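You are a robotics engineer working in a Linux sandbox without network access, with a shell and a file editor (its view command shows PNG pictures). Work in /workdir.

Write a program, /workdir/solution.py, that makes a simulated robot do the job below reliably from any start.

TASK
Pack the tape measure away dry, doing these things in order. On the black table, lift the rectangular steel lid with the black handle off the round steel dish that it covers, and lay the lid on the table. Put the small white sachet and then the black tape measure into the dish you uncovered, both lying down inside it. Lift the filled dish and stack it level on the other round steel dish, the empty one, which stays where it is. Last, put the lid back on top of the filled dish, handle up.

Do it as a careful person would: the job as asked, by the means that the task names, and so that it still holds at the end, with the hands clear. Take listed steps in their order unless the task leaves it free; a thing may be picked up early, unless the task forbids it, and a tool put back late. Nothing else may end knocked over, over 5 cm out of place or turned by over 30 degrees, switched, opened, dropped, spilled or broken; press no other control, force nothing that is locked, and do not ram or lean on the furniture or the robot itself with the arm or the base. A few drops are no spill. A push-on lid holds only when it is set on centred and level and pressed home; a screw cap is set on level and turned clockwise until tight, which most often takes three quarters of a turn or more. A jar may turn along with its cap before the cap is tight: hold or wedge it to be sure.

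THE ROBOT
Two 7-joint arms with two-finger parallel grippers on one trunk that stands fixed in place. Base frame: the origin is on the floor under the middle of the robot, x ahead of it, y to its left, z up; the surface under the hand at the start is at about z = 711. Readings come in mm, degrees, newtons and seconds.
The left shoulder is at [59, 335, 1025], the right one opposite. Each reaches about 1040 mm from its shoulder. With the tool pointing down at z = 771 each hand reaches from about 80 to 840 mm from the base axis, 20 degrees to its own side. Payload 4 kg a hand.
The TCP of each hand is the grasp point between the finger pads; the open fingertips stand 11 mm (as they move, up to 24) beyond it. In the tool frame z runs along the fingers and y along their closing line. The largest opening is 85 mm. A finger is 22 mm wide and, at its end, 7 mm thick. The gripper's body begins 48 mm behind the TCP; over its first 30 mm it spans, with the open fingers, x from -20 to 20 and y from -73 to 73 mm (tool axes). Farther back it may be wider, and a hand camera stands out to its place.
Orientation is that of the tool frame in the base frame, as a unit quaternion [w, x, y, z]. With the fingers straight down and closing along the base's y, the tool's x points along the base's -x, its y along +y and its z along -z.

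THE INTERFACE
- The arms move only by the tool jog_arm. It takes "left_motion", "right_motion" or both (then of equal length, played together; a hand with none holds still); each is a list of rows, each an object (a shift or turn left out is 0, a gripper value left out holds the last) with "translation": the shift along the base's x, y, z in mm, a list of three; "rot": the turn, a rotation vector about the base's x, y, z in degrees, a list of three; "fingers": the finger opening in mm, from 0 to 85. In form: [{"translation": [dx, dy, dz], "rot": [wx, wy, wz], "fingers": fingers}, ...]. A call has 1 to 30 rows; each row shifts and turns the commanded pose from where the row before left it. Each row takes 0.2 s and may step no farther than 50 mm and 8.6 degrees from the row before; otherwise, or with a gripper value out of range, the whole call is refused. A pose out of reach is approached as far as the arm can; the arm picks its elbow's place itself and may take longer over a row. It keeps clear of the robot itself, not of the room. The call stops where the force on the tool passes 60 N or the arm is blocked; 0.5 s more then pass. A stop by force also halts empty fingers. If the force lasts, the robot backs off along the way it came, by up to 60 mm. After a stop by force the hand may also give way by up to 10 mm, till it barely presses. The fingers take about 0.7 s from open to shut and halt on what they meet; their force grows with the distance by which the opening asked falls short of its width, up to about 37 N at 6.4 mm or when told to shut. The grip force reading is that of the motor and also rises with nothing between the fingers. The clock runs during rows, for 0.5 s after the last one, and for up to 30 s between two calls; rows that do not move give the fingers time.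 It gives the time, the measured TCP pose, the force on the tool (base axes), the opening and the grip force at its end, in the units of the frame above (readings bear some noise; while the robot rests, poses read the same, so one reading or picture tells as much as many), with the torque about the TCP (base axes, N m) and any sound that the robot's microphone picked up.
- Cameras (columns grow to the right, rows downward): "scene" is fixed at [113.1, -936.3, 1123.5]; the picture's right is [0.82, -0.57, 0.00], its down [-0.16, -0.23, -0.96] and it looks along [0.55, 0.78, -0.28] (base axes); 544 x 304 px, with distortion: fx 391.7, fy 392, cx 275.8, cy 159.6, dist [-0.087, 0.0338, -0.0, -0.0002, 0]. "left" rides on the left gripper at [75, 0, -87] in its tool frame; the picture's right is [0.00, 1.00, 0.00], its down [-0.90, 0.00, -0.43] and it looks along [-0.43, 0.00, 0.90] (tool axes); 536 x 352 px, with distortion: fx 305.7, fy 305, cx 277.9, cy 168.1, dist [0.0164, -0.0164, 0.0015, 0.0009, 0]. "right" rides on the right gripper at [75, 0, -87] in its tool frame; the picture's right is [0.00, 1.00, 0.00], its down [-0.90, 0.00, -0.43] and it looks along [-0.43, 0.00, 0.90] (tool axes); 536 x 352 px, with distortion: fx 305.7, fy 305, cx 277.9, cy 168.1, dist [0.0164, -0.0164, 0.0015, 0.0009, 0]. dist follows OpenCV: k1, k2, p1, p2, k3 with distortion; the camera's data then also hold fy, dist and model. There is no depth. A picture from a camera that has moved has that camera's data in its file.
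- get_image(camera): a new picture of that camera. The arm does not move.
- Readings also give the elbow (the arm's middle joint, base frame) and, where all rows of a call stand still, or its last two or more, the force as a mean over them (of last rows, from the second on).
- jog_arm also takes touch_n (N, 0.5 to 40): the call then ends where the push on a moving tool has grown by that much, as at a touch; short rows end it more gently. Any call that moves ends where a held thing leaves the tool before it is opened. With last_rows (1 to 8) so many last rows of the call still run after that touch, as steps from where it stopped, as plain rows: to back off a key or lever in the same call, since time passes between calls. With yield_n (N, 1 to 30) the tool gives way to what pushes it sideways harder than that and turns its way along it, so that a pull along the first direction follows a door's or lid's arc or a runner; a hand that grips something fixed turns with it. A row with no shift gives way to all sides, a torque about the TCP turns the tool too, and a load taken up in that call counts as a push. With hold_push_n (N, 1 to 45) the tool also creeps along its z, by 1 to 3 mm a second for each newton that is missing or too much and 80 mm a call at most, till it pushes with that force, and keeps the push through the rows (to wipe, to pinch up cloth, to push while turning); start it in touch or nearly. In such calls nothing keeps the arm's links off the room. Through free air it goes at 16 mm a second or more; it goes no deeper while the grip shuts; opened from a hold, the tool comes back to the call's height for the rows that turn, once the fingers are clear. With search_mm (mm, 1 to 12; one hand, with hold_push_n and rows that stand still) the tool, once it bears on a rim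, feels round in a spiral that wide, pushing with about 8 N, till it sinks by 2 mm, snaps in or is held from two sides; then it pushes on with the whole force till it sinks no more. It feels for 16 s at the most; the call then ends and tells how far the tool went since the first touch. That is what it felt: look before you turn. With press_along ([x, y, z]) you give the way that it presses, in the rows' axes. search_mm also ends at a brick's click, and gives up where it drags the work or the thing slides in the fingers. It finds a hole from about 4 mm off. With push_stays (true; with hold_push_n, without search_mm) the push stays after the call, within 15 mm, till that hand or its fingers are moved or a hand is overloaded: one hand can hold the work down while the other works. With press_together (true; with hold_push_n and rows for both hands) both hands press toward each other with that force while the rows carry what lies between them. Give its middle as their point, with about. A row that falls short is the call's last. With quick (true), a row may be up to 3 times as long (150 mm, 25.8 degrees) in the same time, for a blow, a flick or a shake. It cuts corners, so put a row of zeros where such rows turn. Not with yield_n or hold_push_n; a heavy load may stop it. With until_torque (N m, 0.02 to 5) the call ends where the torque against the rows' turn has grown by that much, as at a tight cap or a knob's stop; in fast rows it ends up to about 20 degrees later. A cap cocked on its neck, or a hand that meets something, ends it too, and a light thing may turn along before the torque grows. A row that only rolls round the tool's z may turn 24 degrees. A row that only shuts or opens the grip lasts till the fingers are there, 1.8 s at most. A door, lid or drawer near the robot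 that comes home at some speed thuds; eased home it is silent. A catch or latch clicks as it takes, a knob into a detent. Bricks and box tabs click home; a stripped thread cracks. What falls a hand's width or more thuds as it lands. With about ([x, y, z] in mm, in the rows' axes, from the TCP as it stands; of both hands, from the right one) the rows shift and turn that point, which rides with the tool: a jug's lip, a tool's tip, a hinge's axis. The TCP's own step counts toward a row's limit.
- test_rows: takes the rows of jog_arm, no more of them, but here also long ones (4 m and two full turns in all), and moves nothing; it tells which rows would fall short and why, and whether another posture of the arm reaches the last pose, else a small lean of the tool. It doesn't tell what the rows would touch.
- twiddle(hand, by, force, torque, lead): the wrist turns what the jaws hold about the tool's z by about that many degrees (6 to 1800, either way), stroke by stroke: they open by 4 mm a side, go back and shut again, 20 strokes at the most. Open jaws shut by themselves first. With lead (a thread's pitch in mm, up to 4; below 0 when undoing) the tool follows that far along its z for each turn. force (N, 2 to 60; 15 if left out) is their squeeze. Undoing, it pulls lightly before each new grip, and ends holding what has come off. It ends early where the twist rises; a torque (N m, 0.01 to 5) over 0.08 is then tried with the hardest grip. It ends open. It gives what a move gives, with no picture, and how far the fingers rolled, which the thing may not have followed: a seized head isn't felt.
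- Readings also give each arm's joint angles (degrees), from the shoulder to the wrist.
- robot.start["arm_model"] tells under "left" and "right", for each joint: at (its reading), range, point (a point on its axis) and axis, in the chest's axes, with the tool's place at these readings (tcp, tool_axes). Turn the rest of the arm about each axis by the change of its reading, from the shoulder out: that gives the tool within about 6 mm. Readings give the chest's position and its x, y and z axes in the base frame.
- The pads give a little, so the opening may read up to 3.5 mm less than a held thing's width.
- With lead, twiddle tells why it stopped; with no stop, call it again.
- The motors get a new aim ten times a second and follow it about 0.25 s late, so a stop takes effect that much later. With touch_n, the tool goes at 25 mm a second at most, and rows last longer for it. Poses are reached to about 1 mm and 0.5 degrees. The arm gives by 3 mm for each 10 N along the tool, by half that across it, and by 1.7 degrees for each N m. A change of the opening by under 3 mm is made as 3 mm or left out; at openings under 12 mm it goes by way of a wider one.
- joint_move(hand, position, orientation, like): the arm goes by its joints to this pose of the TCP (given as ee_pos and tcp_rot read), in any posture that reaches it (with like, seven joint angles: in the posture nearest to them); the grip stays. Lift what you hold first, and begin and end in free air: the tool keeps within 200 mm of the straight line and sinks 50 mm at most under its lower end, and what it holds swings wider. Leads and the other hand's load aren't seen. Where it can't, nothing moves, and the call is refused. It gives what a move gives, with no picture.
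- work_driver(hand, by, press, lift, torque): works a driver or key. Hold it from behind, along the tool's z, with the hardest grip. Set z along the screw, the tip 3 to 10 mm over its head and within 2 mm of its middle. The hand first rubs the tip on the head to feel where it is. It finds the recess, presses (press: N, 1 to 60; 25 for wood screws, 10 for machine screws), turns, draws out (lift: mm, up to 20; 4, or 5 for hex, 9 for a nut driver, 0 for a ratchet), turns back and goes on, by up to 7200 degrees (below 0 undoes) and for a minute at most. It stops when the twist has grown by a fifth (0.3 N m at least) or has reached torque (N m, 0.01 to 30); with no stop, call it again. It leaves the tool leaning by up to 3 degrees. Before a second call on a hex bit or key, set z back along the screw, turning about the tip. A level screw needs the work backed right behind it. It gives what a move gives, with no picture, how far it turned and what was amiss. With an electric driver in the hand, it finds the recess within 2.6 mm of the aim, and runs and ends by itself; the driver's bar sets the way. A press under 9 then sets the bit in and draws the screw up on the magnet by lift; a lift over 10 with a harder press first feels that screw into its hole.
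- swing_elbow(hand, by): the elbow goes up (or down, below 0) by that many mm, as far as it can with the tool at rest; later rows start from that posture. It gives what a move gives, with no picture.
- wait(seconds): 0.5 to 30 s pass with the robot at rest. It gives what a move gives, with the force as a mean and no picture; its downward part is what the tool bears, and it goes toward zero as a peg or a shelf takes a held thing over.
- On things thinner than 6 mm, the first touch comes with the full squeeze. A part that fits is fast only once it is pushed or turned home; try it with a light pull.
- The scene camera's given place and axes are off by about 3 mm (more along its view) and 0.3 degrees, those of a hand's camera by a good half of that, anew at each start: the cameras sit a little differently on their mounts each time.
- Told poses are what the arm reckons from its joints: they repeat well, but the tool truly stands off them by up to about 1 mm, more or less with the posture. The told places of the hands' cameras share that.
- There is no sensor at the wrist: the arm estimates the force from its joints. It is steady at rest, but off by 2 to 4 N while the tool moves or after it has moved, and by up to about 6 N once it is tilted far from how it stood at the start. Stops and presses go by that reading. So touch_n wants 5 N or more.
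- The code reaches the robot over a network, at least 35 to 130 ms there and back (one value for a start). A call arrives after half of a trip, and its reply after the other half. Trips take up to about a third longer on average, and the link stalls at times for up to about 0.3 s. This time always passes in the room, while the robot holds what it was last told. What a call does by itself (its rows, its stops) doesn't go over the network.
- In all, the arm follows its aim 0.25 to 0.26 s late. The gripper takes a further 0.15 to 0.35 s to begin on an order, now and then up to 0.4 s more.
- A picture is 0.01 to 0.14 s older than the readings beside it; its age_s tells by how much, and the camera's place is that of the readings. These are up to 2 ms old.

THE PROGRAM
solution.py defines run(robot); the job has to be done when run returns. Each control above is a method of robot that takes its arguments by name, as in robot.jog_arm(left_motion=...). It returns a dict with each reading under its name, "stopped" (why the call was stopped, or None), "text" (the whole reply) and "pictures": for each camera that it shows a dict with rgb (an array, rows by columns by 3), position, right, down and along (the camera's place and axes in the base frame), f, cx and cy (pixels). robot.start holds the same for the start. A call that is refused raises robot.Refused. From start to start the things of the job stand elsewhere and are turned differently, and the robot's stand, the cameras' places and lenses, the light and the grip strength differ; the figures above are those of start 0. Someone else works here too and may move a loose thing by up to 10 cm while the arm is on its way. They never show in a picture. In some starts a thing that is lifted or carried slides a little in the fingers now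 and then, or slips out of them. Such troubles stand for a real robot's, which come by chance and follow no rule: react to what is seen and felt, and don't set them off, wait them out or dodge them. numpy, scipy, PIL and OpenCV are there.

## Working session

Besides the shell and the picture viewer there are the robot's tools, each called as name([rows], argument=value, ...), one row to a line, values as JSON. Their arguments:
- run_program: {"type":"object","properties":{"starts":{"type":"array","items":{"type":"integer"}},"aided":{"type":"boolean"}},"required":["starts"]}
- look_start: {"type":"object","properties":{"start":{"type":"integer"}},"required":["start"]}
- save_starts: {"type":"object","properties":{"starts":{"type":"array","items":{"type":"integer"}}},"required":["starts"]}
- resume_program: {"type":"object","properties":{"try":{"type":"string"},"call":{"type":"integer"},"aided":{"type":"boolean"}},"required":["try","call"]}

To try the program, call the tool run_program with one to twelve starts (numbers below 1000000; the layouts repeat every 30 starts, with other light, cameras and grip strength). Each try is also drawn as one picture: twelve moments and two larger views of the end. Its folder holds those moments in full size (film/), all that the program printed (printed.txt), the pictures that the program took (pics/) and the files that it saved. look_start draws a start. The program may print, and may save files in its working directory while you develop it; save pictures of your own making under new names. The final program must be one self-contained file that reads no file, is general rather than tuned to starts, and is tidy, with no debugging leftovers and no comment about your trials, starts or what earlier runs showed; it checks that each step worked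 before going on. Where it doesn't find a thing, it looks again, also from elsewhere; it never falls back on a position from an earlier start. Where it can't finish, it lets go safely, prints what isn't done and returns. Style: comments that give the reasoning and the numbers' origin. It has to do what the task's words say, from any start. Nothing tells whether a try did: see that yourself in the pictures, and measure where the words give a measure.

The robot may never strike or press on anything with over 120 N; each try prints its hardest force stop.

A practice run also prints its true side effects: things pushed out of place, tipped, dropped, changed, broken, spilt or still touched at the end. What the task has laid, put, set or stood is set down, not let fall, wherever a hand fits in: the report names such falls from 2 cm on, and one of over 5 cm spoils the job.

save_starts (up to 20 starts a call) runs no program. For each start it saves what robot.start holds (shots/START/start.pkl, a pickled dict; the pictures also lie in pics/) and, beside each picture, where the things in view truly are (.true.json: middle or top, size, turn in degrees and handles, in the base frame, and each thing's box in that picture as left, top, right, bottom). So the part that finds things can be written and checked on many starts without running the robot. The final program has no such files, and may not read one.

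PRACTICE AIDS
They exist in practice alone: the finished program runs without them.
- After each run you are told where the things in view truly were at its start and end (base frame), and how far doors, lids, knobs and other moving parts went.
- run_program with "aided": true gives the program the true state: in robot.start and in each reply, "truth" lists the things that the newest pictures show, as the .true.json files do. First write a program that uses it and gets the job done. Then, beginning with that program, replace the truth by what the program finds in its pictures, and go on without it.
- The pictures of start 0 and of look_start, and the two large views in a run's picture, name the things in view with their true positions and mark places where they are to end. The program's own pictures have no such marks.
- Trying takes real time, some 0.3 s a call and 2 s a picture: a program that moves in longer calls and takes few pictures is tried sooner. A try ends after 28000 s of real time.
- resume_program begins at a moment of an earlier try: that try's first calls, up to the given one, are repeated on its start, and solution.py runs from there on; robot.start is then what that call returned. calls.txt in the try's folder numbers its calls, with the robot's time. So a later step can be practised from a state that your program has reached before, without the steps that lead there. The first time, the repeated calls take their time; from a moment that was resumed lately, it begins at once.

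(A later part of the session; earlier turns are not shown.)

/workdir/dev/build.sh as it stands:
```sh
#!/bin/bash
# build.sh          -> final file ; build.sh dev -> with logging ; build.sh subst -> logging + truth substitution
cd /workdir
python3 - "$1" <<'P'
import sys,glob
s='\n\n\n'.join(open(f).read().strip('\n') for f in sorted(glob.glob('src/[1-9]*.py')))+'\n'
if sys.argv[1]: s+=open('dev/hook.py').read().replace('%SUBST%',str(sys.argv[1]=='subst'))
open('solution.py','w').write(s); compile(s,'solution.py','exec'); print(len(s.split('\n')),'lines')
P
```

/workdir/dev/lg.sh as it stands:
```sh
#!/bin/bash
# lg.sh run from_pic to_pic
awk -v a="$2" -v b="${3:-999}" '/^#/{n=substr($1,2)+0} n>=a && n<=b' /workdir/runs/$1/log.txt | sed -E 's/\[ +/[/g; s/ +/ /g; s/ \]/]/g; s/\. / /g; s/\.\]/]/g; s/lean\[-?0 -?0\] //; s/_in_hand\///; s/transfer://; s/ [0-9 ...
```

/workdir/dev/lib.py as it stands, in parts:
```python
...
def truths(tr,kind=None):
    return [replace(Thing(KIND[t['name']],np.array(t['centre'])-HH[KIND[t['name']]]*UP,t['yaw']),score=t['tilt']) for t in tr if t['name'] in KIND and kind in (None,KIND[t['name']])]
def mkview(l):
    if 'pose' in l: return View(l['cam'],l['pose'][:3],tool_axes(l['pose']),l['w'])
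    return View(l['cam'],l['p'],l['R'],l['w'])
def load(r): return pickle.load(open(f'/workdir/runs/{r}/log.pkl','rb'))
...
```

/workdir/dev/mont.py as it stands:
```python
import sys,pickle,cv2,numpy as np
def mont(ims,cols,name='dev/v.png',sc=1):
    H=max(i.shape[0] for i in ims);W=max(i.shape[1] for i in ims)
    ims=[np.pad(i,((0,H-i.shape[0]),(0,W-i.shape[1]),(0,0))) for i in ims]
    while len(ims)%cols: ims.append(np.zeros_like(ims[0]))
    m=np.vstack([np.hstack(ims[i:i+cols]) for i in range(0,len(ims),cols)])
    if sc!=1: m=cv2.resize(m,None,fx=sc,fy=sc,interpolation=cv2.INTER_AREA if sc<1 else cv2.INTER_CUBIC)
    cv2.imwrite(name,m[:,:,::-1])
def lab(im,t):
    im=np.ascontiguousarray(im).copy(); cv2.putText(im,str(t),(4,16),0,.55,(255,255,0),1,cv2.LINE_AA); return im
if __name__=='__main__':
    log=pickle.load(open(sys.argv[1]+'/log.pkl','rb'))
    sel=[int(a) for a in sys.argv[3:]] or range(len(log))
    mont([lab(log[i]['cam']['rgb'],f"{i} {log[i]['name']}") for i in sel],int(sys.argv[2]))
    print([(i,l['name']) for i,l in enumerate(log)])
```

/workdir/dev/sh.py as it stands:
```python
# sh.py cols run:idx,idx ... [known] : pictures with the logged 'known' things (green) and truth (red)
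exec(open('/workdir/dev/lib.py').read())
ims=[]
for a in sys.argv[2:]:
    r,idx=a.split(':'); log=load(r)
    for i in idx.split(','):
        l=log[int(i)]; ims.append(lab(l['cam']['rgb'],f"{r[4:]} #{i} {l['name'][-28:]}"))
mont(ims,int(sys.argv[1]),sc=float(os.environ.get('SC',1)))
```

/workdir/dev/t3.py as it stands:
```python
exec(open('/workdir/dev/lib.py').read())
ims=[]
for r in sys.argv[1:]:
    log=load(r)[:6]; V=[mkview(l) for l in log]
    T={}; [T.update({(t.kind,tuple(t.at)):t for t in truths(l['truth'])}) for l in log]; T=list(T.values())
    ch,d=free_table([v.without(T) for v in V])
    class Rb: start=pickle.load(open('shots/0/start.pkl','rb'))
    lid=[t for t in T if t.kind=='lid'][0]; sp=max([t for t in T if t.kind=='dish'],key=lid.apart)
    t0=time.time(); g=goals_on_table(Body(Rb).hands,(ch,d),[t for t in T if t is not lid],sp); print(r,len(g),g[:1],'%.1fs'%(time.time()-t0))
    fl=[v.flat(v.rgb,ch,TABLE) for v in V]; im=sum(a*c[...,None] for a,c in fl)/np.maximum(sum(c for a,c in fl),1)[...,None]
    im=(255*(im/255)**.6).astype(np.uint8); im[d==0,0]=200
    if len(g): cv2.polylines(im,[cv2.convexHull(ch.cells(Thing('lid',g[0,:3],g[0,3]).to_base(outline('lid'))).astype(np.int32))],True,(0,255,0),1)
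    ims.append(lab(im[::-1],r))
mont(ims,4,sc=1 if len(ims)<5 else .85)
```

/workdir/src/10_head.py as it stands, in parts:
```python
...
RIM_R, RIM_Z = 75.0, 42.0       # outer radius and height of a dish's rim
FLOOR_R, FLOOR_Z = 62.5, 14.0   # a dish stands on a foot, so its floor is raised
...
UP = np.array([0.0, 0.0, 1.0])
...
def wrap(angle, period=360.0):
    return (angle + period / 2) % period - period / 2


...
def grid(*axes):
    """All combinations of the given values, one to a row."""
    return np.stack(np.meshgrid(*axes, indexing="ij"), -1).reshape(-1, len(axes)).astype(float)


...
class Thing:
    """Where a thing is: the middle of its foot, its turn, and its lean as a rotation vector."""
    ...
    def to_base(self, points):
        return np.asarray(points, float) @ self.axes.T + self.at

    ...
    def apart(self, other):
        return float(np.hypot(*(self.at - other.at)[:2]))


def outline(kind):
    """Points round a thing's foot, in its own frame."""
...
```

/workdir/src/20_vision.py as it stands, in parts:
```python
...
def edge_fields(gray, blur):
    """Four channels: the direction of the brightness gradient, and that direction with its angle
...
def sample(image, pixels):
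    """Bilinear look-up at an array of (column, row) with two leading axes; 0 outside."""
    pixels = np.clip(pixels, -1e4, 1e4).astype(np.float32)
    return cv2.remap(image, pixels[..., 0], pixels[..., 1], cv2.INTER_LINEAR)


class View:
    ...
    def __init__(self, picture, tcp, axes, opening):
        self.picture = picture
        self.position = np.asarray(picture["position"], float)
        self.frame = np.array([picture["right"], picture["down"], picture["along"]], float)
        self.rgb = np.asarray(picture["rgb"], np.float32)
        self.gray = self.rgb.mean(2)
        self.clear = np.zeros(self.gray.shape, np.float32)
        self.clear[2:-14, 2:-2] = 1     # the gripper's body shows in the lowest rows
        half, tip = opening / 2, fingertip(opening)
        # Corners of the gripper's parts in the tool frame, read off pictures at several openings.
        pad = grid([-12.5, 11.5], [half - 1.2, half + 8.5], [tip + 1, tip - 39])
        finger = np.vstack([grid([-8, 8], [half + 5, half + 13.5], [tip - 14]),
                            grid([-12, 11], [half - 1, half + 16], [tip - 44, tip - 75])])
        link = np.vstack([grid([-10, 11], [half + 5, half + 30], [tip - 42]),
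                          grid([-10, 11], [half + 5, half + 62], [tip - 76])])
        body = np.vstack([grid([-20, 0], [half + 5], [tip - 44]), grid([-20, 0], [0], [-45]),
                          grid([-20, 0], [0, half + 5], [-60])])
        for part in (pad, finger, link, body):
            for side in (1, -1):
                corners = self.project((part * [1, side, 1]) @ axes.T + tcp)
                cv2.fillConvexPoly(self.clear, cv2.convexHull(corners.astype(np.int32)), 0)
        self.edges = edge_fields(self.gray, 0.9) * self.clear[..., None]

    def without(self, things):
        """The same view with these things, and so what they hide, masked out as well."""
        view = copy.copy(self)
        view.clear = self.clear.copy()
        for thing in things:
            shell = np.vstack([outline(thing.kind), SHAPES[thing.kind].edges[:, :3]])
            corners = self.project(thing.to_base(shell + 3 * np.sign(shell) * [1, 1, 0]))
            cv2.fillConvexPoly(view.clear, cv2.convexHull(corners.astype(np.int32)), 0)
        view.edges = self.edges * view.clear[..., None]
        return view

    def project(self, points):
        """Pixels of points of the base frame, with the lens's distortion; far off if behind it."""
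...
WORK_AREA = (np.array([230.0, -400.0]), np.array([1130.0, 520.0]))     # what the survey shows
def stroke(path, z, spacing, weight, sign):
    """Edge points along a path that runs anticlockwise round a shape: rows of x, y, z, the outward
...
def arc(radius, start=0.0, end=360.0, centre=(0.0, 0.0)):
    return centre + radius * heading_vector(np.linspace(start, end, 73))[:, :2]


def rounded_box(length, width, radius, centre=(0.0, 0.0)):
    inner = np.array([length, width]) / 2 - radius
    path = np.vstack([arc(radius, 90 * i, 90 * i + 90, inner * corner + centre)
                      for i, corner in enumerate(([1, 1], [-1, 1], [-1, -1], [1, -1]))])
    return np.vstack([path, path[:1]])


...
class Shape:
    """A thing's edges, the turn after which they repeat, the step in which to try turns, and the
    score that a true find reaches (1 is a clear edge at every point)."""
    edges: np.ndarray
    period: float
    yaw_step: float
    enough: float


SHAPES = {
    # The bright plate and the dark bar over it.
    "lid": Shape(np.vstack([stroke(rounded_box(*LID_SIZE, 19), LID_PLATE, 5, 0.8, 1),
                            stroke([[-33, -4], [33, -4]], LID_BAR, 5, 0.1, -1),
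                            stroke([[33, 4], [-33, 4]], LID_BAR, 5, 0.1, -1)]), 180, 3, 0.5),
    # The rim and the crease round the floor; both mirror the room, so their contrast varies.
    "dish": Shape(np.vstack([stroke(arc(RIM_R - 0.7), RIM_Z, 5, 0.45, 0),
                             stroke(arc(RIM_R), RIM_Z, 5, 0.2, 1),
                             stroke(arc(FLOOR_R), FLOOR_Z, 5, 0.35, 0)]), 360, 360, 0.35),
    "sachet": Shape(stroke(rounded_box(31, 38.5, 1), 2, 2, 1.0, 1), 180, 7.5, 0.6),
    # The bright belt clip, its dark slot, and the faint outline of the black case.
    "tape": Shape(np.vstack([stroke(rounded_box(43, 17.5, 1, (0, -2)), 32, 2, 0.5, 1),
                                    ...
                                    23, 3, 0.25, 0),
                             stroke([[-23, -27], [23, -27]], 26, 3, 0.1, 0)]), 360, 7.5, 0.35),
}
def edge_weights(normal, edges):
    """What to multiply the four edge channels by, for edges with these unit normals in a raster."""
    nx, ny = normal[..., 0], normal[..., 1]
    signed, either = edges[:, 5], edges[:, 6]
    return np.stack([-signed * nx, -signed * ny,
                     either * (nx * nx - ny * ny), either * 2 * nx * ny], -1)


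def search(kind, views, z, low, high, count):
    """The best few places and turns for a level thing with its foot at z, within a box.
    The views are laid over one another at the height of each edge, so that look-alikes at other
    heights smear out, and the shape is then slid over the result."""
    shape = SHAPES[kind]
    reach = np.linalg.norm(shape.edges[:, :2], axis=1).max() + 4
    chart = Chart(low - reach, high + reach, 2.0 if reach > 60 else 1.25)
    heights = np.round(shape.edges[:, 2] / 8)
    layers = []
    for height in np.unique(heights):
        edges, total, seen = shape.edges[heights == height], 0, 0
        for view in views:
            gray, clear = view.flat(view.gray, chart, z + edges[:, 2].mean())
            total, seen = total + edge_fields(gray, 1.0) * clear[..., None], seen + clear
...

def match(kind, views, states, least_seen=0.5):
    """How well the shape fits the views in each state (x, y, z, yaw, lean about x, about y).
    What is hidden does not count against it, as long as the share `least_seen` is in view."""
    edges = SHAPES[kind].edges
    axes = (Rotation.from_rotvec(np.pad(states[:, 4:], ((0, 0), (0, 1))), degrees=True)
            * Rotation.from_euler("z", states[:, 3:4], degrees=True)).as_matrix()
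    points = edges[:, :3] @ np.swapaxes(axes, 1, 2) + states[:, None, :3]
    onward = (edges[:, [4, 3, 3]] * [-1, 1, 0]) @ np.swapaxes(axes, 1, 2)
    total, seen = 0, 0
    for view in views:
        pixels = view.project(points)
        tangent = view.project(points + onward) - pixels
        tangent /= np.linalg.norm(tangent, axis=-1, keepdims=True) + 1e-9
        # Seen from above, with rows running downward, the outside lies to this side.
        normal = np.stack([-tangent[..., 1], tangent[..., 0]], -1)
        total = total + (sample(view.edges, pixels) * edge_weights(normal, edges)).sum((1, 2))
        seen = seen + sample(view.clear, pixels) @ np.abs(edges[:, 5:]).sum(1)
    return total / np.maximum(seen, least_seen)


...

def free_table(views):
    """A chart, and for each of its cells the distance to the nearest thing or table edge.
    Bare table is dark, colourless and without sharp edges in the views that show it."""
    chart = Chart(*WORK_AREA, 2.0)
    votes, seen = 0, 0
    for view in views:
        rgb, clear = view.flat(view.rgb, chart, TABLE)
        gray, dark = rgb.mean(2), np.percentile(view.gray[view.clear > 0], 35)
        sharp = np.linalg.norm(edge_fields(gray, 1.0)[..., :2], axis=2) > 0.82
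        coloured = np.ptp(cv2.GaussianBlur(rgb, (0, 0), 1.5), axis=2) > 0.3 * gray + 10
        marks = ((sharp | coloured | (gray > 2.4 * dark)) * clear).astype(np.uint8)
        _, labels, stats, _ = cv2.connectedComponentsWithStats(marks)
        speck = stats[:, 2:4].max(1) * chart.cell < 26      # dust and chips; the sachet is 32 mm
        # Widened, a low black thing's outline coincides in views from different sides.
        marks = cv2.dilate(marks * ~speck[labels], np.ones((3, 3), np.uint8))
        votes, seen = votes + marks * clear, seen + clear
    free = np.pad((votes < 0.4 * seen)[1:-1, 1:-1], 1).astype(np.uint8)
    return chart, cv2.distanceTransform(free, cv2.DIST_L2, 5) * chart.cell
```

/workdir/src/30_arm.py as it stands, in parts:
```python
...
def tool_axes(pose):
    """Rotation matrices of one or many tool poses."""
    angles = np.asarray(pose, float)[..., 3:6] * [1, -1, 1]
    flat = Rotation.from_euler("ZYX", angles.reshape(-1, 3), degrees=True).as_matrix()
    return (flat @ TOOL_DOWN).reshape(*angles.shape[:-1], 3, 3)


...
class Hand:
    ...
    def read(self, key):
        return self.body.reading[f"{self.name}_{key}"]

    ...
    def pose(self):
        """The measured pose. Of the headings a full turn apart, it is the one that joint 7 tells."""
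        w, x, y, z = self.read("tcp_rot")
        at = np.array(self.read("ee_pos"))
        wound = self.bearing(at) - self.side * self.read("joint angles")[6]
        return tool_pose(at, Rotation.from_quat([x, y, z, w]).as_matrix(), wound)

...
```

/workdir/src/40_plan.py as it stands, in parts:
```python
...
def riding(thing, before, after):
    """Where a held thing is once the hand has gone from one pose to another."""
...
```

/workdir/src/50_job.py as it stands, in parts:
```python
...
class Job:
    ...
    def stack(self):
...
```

View /workdir/dev/v.png

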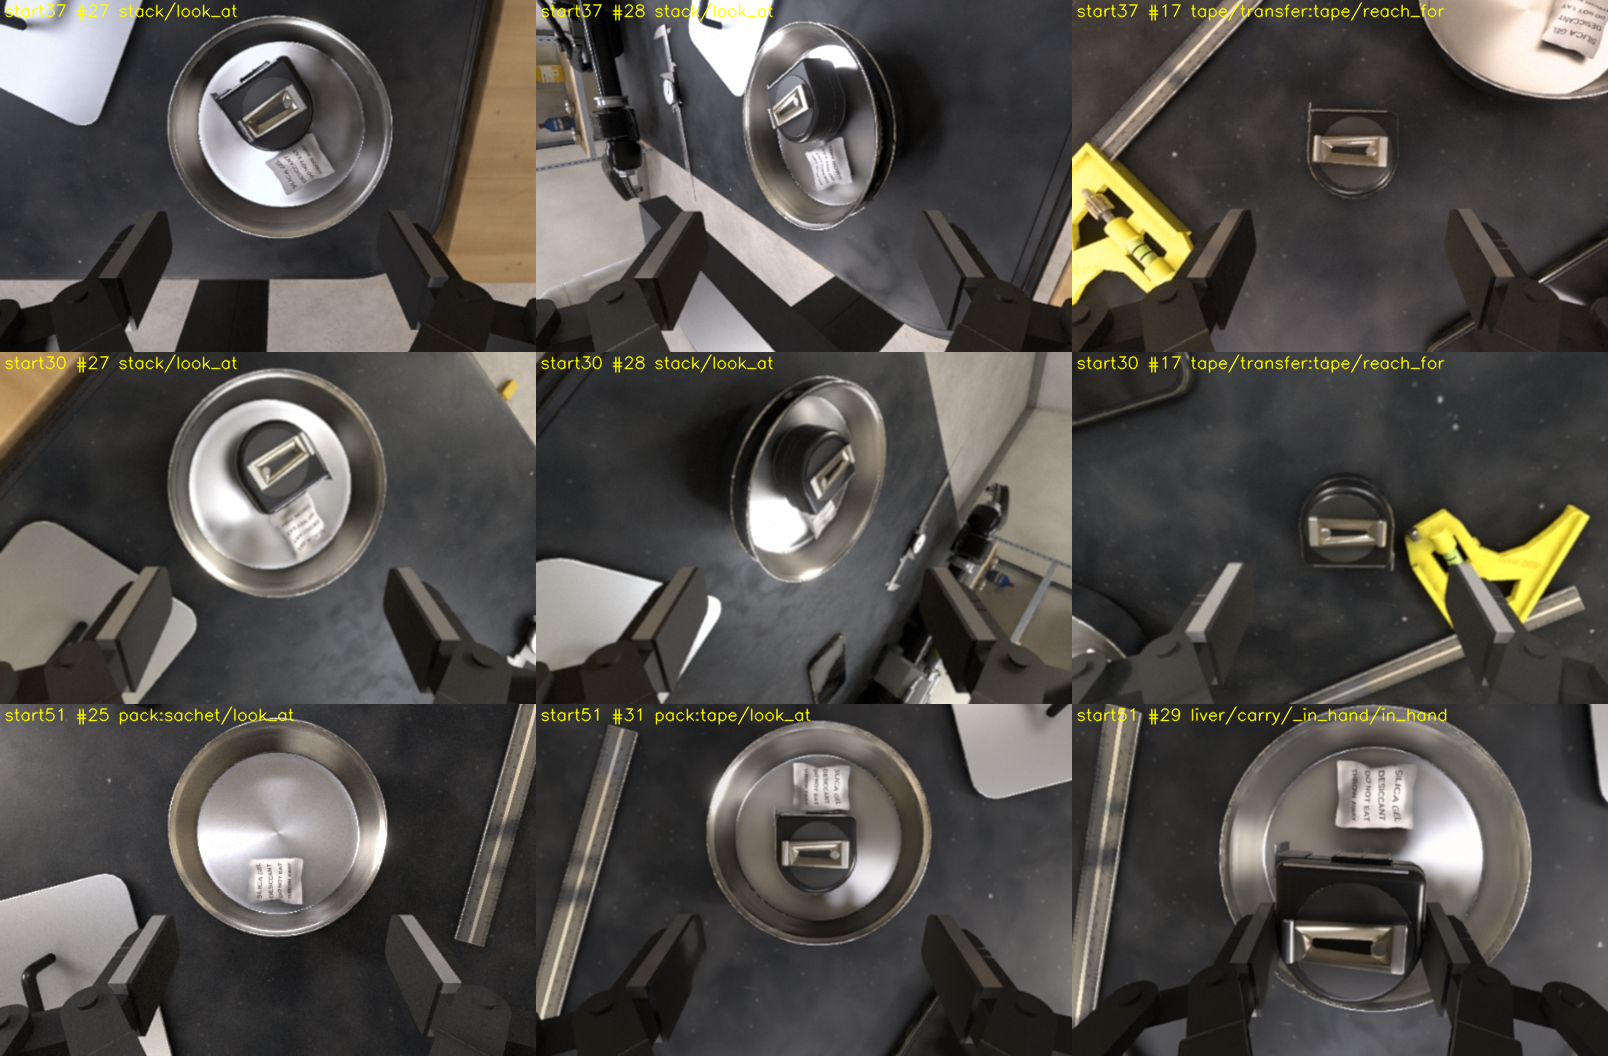

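```bash
cd /workdir
python3 - <<'E'
s=open('src/20_vision.py').read()
s=s.replace('''        self.edges = edge_fields(self.gray, 0.9) * self.clear[..., None]
''','''        self.sharp, self.softened = edge_fields(self.gray, 0.9), {}

    def edges(self, blur):
        """The edge channels, widened by about `blur` pixels and raised back to their height."""
        blur = round(2 * blur) / 2
        if blur not in self.softened:
            fields = self.sharp * self.clear[..., None]
            if blur:        # a sharp edge's own profile is about 1.4 pixels wide to each side
                fields = cv2.GaussianBlur(fields, (0, 0), blur) * np.float32(np.hypot(1, blur / 1.4))
            self.softened[blur] = fields * self.clear[..., None]
        return self.softened[blur]
''')
s=s.replace("        view.clear = self.clear.copy()\n","        view.clear, view.softened = self.clear.copy(), {}\n")
s=s.replace("        view.edges = self.edges * view.clear[..., None]\n","")
a=s.index("def match(kind"); b=s.index("def free_table(")
s=s[:a]+'''def state_of(thing):
    return np.array([*thing.at, thing.yaw, *thing.lean])


def match(shape, views, states, soft):
    """How well the shape fits the views in each state (x, y, z, yaw, lean about x, about y), its
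    edges being allowed `soft` mm of play. What is hidden does not count against it, as long as
    half of it is in view."""
    edges = shape.edges
    axes = (Rotation.from_rotvec(np.pad(states[:, 4:], ((0, 0), (0, 1))), degrees=True)
            * Rotation.from_euler("z", states[:, 3:4], degrees=True)).as_matrix()
    points = edges[:, :3] @ np.swapaxes(axes, 1, 2) + states[:, None, :3]
    onward = (edges[:, [4, 3, 3]] * [-1, 1, 0]) @ np.swapaxes(axes, 1, 2)
    total, seen = 0, 0
    for view in views:
        pixels = view.project(points)
        tangent = view.project(points + onward) - pixels
        tangent /= np.linalg.norm(tangent, axis=-1, keepdims=True) + 1e-9
        # Seen from above, with rows running downward, the outside lies to this side.
        normal = np.stack([-tangent[..., 1], tangent[..., 0]], -1)
        fields = view.edges(soft * view.picture["f"] / np.linalg.norm(states[0, :3] - view.position))
        fit = (sample(fields, pixels) * edge_weights(normal, edges)).sum(2)
        weight = np.abs(edges[:, 5:]).sum(1)
        total = total + np.minimum(fit, weight).sum(1)
        seen = seen + sample(view.clear, pixels) @ weight
    return total / np.maximum(seen, 0.5)


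def refine(thing, views, spread=(2, 2, 0, 3, 0, 0), pool=None, shape=None):
    """The best fit near a guess, by random trials in a shrinking cloud of the given spread, against
    ever sharper edges. A slight pull toward the guess holds still what the pictures leave open."""
    rng, shape = np.random.default_rng(0), shape or SHAPES[thing.kind]
    guess, spread = state_of(thing), np.array(spread, float)
    if shape.yaw_step > 30:         # a dish is nearly round, so its turn is always in doubt
        spread[3] = 60
    if pool is None:
        pool = guess + spread * rng.standard_normal((1200 if spread[4] else 200, 6))
    pool = np.vstack([guess, pool])
    for shrink in (1.0, 0.7, 0.5, 0.35, 0.25, 0.18, 0.12, 0.08, 0.05, 0.0):
        score = match(shape, views, pool, shape.play + 1.6 * max(shrink - 0.12, 0))
        pull = 0.002 * np.minimum(((pool - guess) / np.maximum(spread, 1e-6)) ** 2, 4).sum(1)
        order = np.argsort(pull - score)[:16]
        state, best = pool[order[0]], score[order[0]]
        kin = pool[rng.choice(order, (3, 150 if spread[4] else 60))]
        pool = np.vstack([pool[order], kin[0] + 0.6 * (kin[1] - kin[2])
                          + 0.3 * shrink * spread * rng.standard_normal(kin[0].shape)])
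    return Thing(thing.kind, state[:3], state[3], state[4:], float(best))


'''+s[b:]
s=s.replace('''    """A thing's edges, the turn after which they repeat, the step in which to try turns, and the
    score that a true find reaches (1 is a clear edge at every point)."""
    edges: np.ndarray
    period: float
    yaw_step: float
''','''    """A thing's edges, the turn after which they repeat, the step in which to try turns, how far
    the true edges may stray, and the score that a true find reaches (1 is a clear edge all round)."""
    edges: np.ndarray
    period: float
    yaw_step: float
    play: float
''')
s=s.replace("180, 3, 0.5),","180, 3, 0.4, 0.5),").replace("360, 360, 0.35),","180, 60, 0.4, 0.35),").replace("180, 7.5, 0.6),","180, 7.5, 0.9, 0.6),").replace("360, 7.5, 0.35),","360, 7.5, 0.4, 0.35),")
s=s.replace("def search(kind, views, z, low, high, count):","def search(kind, shape, views, z, low, high, count):").replace("    shape = SHAPES[kind]\n    reach","    reach")
open('src/20_vision.py','w').write(s)
E
cat > dev/t4.py <<'E'
exec(open('/workdir/dev/lib.py').read())
# dish model calibration on overhead close views
cases=[]
for r in ('010_start37','010_start30','010_start42','010_start51'):
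    for i,l in enumerate(load(r)):
        if ('seek:dish' in l['name'] or 'seek:spare' in l['name'] or l['name']=='pack:sachet/look_at' or 'dish/reach_for' in l['name']):
            v=mkview(l); T=truths(l['truth'],'dish')
            t=min(T,key=lambda t:np.linalg.norm(v.project(t.at+20*UP)-[268,150]))
            if t.score==0: cases.append((v,t))
print(len(cases))
def ell(a,b): return arc(1.0)*[a,b]
def sc(edges,base=None):
    sh=Shape(edges,180,5,0.2,0); return np.mean([refine(t,[v],(2.5,2.5,0,0,0,0),shape=sh).score for v,t in cases])
for sign in (1,0):
  print('rim sign',sign)
  for a in (74,74.5,75,75.5): print(a,[round(sc(stroke(ell(a,b),42,5,1,sign)),2) for b in (72,72.5,73,73.5,74,75)])
print('floor')
for a in (61.5,62,62.5,63,63.5,64): print(a,[round(sc(stroke(ell(a,b),14,5,1,0)),2) for b in (60,60.5,61,61.5,62,62.5)])
E
python3 dev/t4.py
```

```text
18
rim sign 1
74 [np.float64(0.64), np.float64(0.7), np.float64(0.74), np.float64(0.81), np.float64(0.86), np.float64(0.92)]
74.5 [np.float64(0.67), np.float64(0.72), np.float64(0.77), np.float64(0.85), np.float64(0.9), np.float64(0.95)]
75 [np.float64(0.69), np.float64(0.74), np.float64(0.8), np.float64(0.87), np.float64(0.92), np.float64(0.96)]
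75.5 [np.float64(0.69), np.float64(0.75), np.float64(0.81), np.float64(0.88), np.float64(0.92), np.float64(0.95)]
rim sign 0
74 [np.float64(0.75), np.float64(0.77), np.float64(0.79), np.float64(0.81), np.float64(0.81), np.float64(0.81)]
74.5 [np.float64(0.77), np.float64(0.78), np.float64(0.81), np.float64(0.82), np.float64(0.83), np.float64(0.82)]
75 [np.float64(0.77), np.float64(0.79), np.float64(0.81), np.float64(0.82), np.float64(0.83), np.float64(0.83)]
75.5 [np.float64(0.77), np.float64(0.79), np.float64(0.8), np.float64(0.81), np.float64(0.82), np.float64(0.82)]
floor
61.5 [np.float64(0.61), np.float64(0.64), np.float64(0.66), np.float64(0.68), np.float64(0.68), np.float64(0.68)]
62 [np.float64(0.62), np.float64(0.65), np.float64(0.66), np.float64(0.68), np.float64(0.68), np.float64(0.68)]
62.5 [np.float64(0.62), np.float64(0.65), np.float64(0.66), np.float64(0.67), np.float64(0.68), np.float64(0.68)]
63 [np.float64(0.62), np.float64(0.64), np.float64(0.66), np.float64(0.67), np.float64(0.67), np.float64(0.67)]
63.5 [np.float64(0.61), np.float64(0.63), np.float64(0.65), np.float64(0.66), np.float64(0.66), np.float64(0.65)]
64 [np.float64(0.6), np.float64(0.62), np.float64(0.63), np.float64(0.63), np.float64(0.63), np.float64(0.62)]
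```

```bash
cd /workdir && python3 - <<'E'
s=open('src/20_vision.py').read()
s=s.replace('''    if shape.yaw_step > 30:         # a dish is nearly round, so its turn is always in doubt
        spread[3] = 60
''','''    spread[3] *= thing.kind != "dish"
''')
a=s.index('    "dish": Shape('); b=s.index('    "sachet": Shape(')
s=s[:a]+'''    "dish": Shape(np.vstack([stroke(arc(RIM_R - 0.5), RIM_Z, 5, 0.4, 0),
                             stroke(arc(RIM_R), RIM_Z, 5, 0.3, 1),
                             stroke(arc(FLOOR_R - 0.5), FLOOR_Z, 5, 0.3, 0)]), 360, 360, 0.4, 0.45),
'''+s[b:]
open('src/20_vision.py','w').write(s)
E
cat > dev/t5.py <<'E'
exec(open('/workdir/dev/lib.py').read())
ims=[]
for r,idx in (('010_start37',(27,28)),('010_start30',(27,28)),('010_start51',(37,38)),('006_start20',(6,))):
    log=load(r); V=[mkview(log[i]) for i in idx]; T=sorted(truths(log[idx[0]]['truth'],'dish'),key=lambda t:-t.at[2])
    tape=truths(log[idx[0]]['truth'],'tape')
    g=Thing('dish',T[0].at*[1,1,0]+725*UP+[2,-2,0])
    for VV in [V]+[[v] for v in V]:
        t0=time.time(); f=refine(g,[v.without(tape) for v in VV],(3,3,3,0,3,3))
        print(r,len(VV),f.to_base(21*UP)-T[0].at-21*UP,'lean',f.lean,'tilt %.1f true %d s%.2f'%(f.tilt,T[0].score,f.score),'%.2fs'%(time.time()-t0))
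# in hand
def slides(thing,pose,n,rng):
    ax=tool_axes(pose); pivot=pose[:3]+ax[:,2]*20
    rot=Rotation.from_rotvec((rng.standard_normal((n,3))*[18,8,3])@ax.T,degrees=True)
    sh=np.column_stack([3*rng.standard_normal(n),np.zeros(n),rng.uniform(-2,22,n)])@ax.T
    at=pivot+rot.apply(thing.at-pivot+sh); A=rot.as_matrix()@thing.axes
    lean=np.cross(UP,A[:,:,2]); lean*=(np.arccos(np.clip(A[:,2,2],-1,1))/(np.linalg.norm(lean,axis=1)+1e-9))[:,None]
    lv=Rotation.from_rotvec(-lean).apply(A[:,:,0])
    return np.column_stack([at,thing.yaw+wrap(np.degrees(np.arctan2(lv[:,1],lv[:,0]))-thing.yaw),np.degrees(lean[:,:2])])
for r,i0,idx in (('010_start51',34,(35,36)),('010_start37',24,(25,26)),('010_start30',24,(25,26))):
    log=load(r); k=log[i0]['known']['dish']; th=Thing(*k)
    for i in idx:
        l=log[i]; v=mkview(l); g=riding(th,log[i0]['pose'],l['pose']); t=min(truths(l['truth'],'dish'),key=g.apart)
        a=refine(g,[v],(2,2,2,0,2,2)); t0=time.time(); b=refine(g,[v],(3,3,3,0,3,3),slides(g,l['pose'],2500,np.random.default_rng(0)))
        for f in (a,b): print(r,i,f.to_base(21*UP)-t.at-21*UP,'lean',f.lean,'tilt %.1f true %d s%.2f'%(f.tilt,t.score,f.score),'%.2fs'%(time.time()-t0))
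E
python3 dev/t5.py
```

```text
010_start37 2 [-1.8  1.6 -0.1] lean [-3.9  2.3] tilt 4.6 true 5 s0.82 0.22s
010_start37 1 [-1.7  1.4 -0.8] lean [-3.7  2.2] tilt 4.3 true 5 s0.92 0.10s
010_start37 1 [-2.2  2.3  0.4] lean [-3.3  3.3] tilt 4.6 true 5 s0.78 0.10s
010_start30 2 [-0.9 -0.2  1.5] lean [-0.5  2.1] tilt 2.2 true 3 s0.84 0.19s
010_start30 1 [-0.7 -0.2  3.1] lean [0.1 2.4] tilt 2.4 true 3 s0.94 0.11s
010_start30 1 [-1.7  1.4  1.8] lean [-0.4  2.3] tilt 2.4 true 3 s0.80 0.11s
010_start51 2 [-1.6 -1.7 -1. ] lean [4.8 3.6] tilt 6.0 true 6 s0.72 0.20s
010_start51 1 [-1.5 -2.2 -1. ] lean [5.3 3.5] tilt 6.4 true 6 s0.81 0.10s
010_start51 1 [-1.1 -1.  -1.9] lean [5.1 3.4] tilt 6.1 true 6 s0.66 0.10s
006_start20 1 [3.  0.4 2.6] lean [-0.  -3.1] tilt 3.1 true 4 s0.78 0.10s
006_start20 1 [3.  0.4 2.6] lean [-0.  -3.1] tilt 3.1 true 4 s0.78 0.11s
010_start51 35 [ 7.1 -5.5 43.1] lean [6.4 1.7] tilt 6.6 true 21 s0.29 0.20s
010_start51 35 [-1.4  0.2 -2.7] lean [-9.5 17.6] tilt 20.0 true 21 s0.70 0.20s
010_start51 36 [ 4.9 -5.8 42.2] lean [3.1 1.3] tilt 3.4 true 24 s0.27 0.15s
010_start51 36 [-5.8 -0.8  1.2] lean [-3.4 23.9] tilt 24.2 true 24 s0.62 0.15s
010_start37 25 [ 1.   4.6 -4. ] lean [ 1.9 -0.5] tilt 1.9 true 1 s0.74 0.20s
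010_start37 25 [-0.3  1.8 -2.5] lean [ 1.4 -1. ] tilt 1.7 true 1 s0.73 0.20s
010_start37 26 [-2.3  1.3 -5. ] lean [-0.8 -0.6] tilt 1.1 true 1 s0.55 0.14s
010_start37 26 [-2.2  1.4 -5. ] lean [-0.9 -0.4] tilt 1.0 true 1 s0.54 0.15s
010_start30 25 [-0.4  0.3  0.1] lean [-0.9  1.2] tilt 1.5 true 1 s0.67 0.15s
010_start30 25 [-0.4  0.1  0.1] lean [-0.9  1.3] tilt 1.5 true 1 s0.68 0.15s
010_start30 26 [-1.6  0.1  1.1] lean [ 0.4 -0.4] tilt 0.6 true 0 s0.71 0.14s
010_start30 26 [-1.6 -0.1  0.9] lean [ 0.2 -0.6] tilt 0.6 true 0 s0.71 0.14s
```

```bash
cd /workdir && python3 - <<'E'
s=open('src/20_vision.py').read()
s=s.replace('''    # The bright belt clip,''','''    # On a dish's floor the sachet may look darker than the steel, or brighter.
    "packed sachet": Shape(stroke(rounded_box(31, 38.5, 1), 2, 2, 1.0, 0), 180, 7.5, 0.9, 0.3),
    # The bright belt clip,''')
s=s.replace('''def free_table(views):''','''def paper_signs(sachet, views):
    """What tells the sachet from things of like outline: the share of its face that is print,
    how much colour the face has, and the share of its surroundings that is dark."""
    face = grid(np.arange(-12, 12.1, 0.5), np.arange(-16, 16.1, 0.5), [3]).reshape(49, -1, 3)
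    around = np.stack([outline("sachet") * 1.45, outline("sachet") * 1.8])
    signs, weights = [], []
    for view in views:
        pixels, beside = view.project(sachet.to_base(face)), view.project(sachet.to_base(around))
        clear, rgb = sample(view.clear, pixels) > 0.99, sample(view.rgb, pixels)
        if clear.mean() > 0.4:
            gray = rgb.mean(2)
            paper = cv2.morphologyEx(gray, cv2.MORPH_CLOSE, np.ones((7, 7), np.uint8))
            white = np.median(paper[clear]) + 1
            ink = (gray < 0.9 * paper) & (paper > 0.6 * white)
            dark = sample(view.gray, beside)[sample(view.clear, beside) > 0.99] < 0.6 * white
            signs.append([ink[clear].mean(), np.median(np.ptp(rgb[clear], axis=1)) / white,
                          dark.sum() / max(dark.size, 1)])
            weights.append(clear.mean() / np.linalg.norm(sachet.at - view.position) ** 3)
    return np.average(signs, 0, weights) if signs else np.zeros(3)


def free_table(views):''')
open('src/20_vision.py','w').write(s)
E
cat > dev/t6.py <<'E'
exec(open('/workdir/dev/lib.py').read())
np.set_printoptions(precision=2)
def distinct(F):
    out=[]
    for f in sorted(F,key=lambda f:-f.score):
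        if all(f.apart(o)>15 for o in out): out.append(f)
    return out
for r in sys.argv[1:]:
    log=load(r); V=[mkview(l) for l in log[:6]]; T=[t for l in log[:6] for t in truths(l['truth'])]
    for kind in ('sachet','tape'):
        F=distinct([refine(t,V) for t in search(kind,SHAPES[kind],V,711,*WORK_AREA,6)]); t=[t for t in T if t.kind==kind][0]
        print(r[4:],kind,' '.join(f"{'*' if f.apart(t)<8 else ''}{f.score:.2f}"+(str(paper_signs(f,V)) if kind=='sachet' else f"({f.at[0]:.0f},{f.at[1]:.0f})") for f in F[:4]))
    for i,l in enumerate(log[6:],6):
        if 'known' not in l: continue
        S=truths(l['truth'],'sachet'); v=mkview(l)
        if S and S[0].at[2]>720 and 'look_at' in l['name'] and ('pack' in l['name'] or 'stack/look' in l['name']):
            t=S[0]; d=min(truths(l['truth'],'dish'),key=t.apart); v=v.without(truths(l['truth'],'tape')); sh=SHAPES['packed sachet']
            F=distinct([refine(x,[v],shape=sh) for x in search('sachet',sh,[v],t.at[2],d.at[:2]-45,d.at[:2]+45,6)])
            print('   in dish',i,' '.join(f"{'*%.0f,%.0f '%(f.apart(t),wrap(f.yaw-t.yaw,180)) if f.apart(t)<8 else ''}{f.score:.2f}/{paper_signs(f,[v])[0]:.2f}" for f in F[:4]))
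E
python3 dev/t6.py 010_start37 010_start30 010_start42 010_start51
```

```text
start37 sachet *0.94[0.01 0.06 1.  ] 0.68[0.01 0.06 0.66] 0.66[0.01 0.06 0.69] 0.64[0.1  0.08 0.81]
start37 tape *0.63(876,178) 0.53(524,503) 0.47(963,294) 0.47(479,456)
   in dish 16 *7,-83 0.44/0.24 0.38/0.08 0.26/0.00 0.20/0.04
   in dish 21 *7,86 0.60/0.22 0.36/0.11 0.30/0.03
   in dish 27 *2,-0 0.54/0.24 0.32/0.02 0.30/0.00 0.27/0.09
   in dish 28 0.63/0.00 0.57/0.03 *6,1 0.56/0.17
start30 sachet *0.93[0.   0.02 1.  ] 0.79[0.06 0.01 0.91] 0.75[0.   0.68 0.81] 0.73[0.03 0.02 0.78]
start30 tape *0.80(501,-170) 0.49(438,-196) 0.47(1017,-360) 0.39(798,-382)
   in dish 16 *6,1 0.52/0.13 0.29/0.01 0.26/0.00 0.24/0.04
   in dish 21 *2,-1 0.80/0.18 0.56/0.00 0.39/0.02 0.35/0.02
   in dish 27 *7,-1 0.50/0.17 0.46/0.11 0.36/0.00 0.29/0.02
   in dish 28 *5,0 0.81/0.02 0.51/0.00 0.46/0.00 0.43/0.00
start42 sachet *0.83[0.11 0.02 1.  ] 0.79[0.09 0.03 0.84] 0.68[0.   0.13 0.83] 0.65[0.01 0.8  0.81]
start42 tape *0.51(564,-101) 0.48(484,-197) 0.43(938,-353) 0.38(902,-372)
start51 sachet *0.83[0.05 0.03 1.  ] 0.77[0.06 0.05 0.53] 0.74[0.02 0.06 0.53] 0.73[0.08 0.04 0.88]
start51 tape *0.78(529,-155) 0.48(436,-198) 0.45(539,-143) 0.43(1017,-359)
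   in dish 25 *3,-0 0.59/0.26 0.29/0.08 0.27/0.00 0.26/0.06
   in dish 31 *8,89 0.69/0.19 0.52/0.00 0.30/0.07
   in dish 37 *4,87 0.68/0.23 0.59/0.00 0.35/0.00 0.30/0.00
   in dish 38 *4,86 0.67/0.20 0.34/0.01 0.34/0.00 0.25/0.04
```

```bash
cd /workdir && cat > dev/t7.py <<'E'
exec(open('/workdir/dev/lib.py').read())
def rect(v,t,z,R=45,cell=0.5):
    g=grid(np.arange(R,-R,-cell),np.arange(-R,R,cell),[z]).reshape(int(2*R/cell),-1,3)[...,[1,0,2]]
    px=v.project(t.to_base(g)); return sample(v.rgb,px),sample(v.clear,px).mean()
ims=[];acc=[];sa=[]
for r in ('010_start37','010_start30','010_start42','010_start51'):
    log=load(r); row=[]
    for i,l in enumerate(log):
        v=mkview(l)
        for t in truths(l['truth'],'tape'):
            if t.score>0 or len(row)>=8: continue
            f=refine(t,[v]); im,c=rect(v,f,30)
            if c>.8 and (i<6 or 'tape' in l['name']): row.append(lab((255*(im/255)**.7).astype(np.uint8),f"{i} {f.score:.2f}"))
        for t in truths(l['truth'],'sachet'):
            if 'sachet/transfer:sachet/reach_for' in l['name']:
                f=refine(t,[v]); im,c=rect(v,f,3,22.5,0.25); sa.append(im)
    ims+=row+[np.zeros((180,180,3),np.uint8)]*(8-len(row))
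ims+=[s.astype(np.uint8) for s in sa[:8]]
mont(ims,8)
m=np.mean([s.mean(2)/np.median(s.mean(2)[50:130,60:120]) for s in sa],0); np.set_printoptions(precision=2)
print([(22.5-0.25*i,round(float(m[i,55:125].mean()),2)) for i in range(16,166,4)])
E
python3 dev/t7.py
```

```text
[(18.5, 1.01), (17.5, 1.01), (16.5, 1.01), (15.5, 1.01), (14.5, 1.0), (13.5, 0.96), (12.5, 0.89), (11.5, 0.86), (10.5, 0.87), (9.5, 0.99), (8.5, 1.02), (7.5, 1.01), (6.5, 1.01), (5.5, 0.96), (4.5, 0.83), (3.5, 0.83), (2.5, 0.85), (1.5, 0.96), (0.5, 1.02), (-0.5, 1.02), (-1.5, 1.01), (-2.5, 0.92), (-3.5, 0.85), (-4.5, 0.87), (-5.5, 0.97), (-6.5, 1.01), (-7.5, 1.01), (-8.5, 1.01), (-9.5, 0.97), (-10.5, 0.82), (-11.5, 0.79), (-12.5, 0.91), (-13.5, 0.96), (-14.5, 0.95), (-15.5, 0.94), (-16.5, 0.96), (-17.5, 0.99), (-18.5, 1.0)]
```

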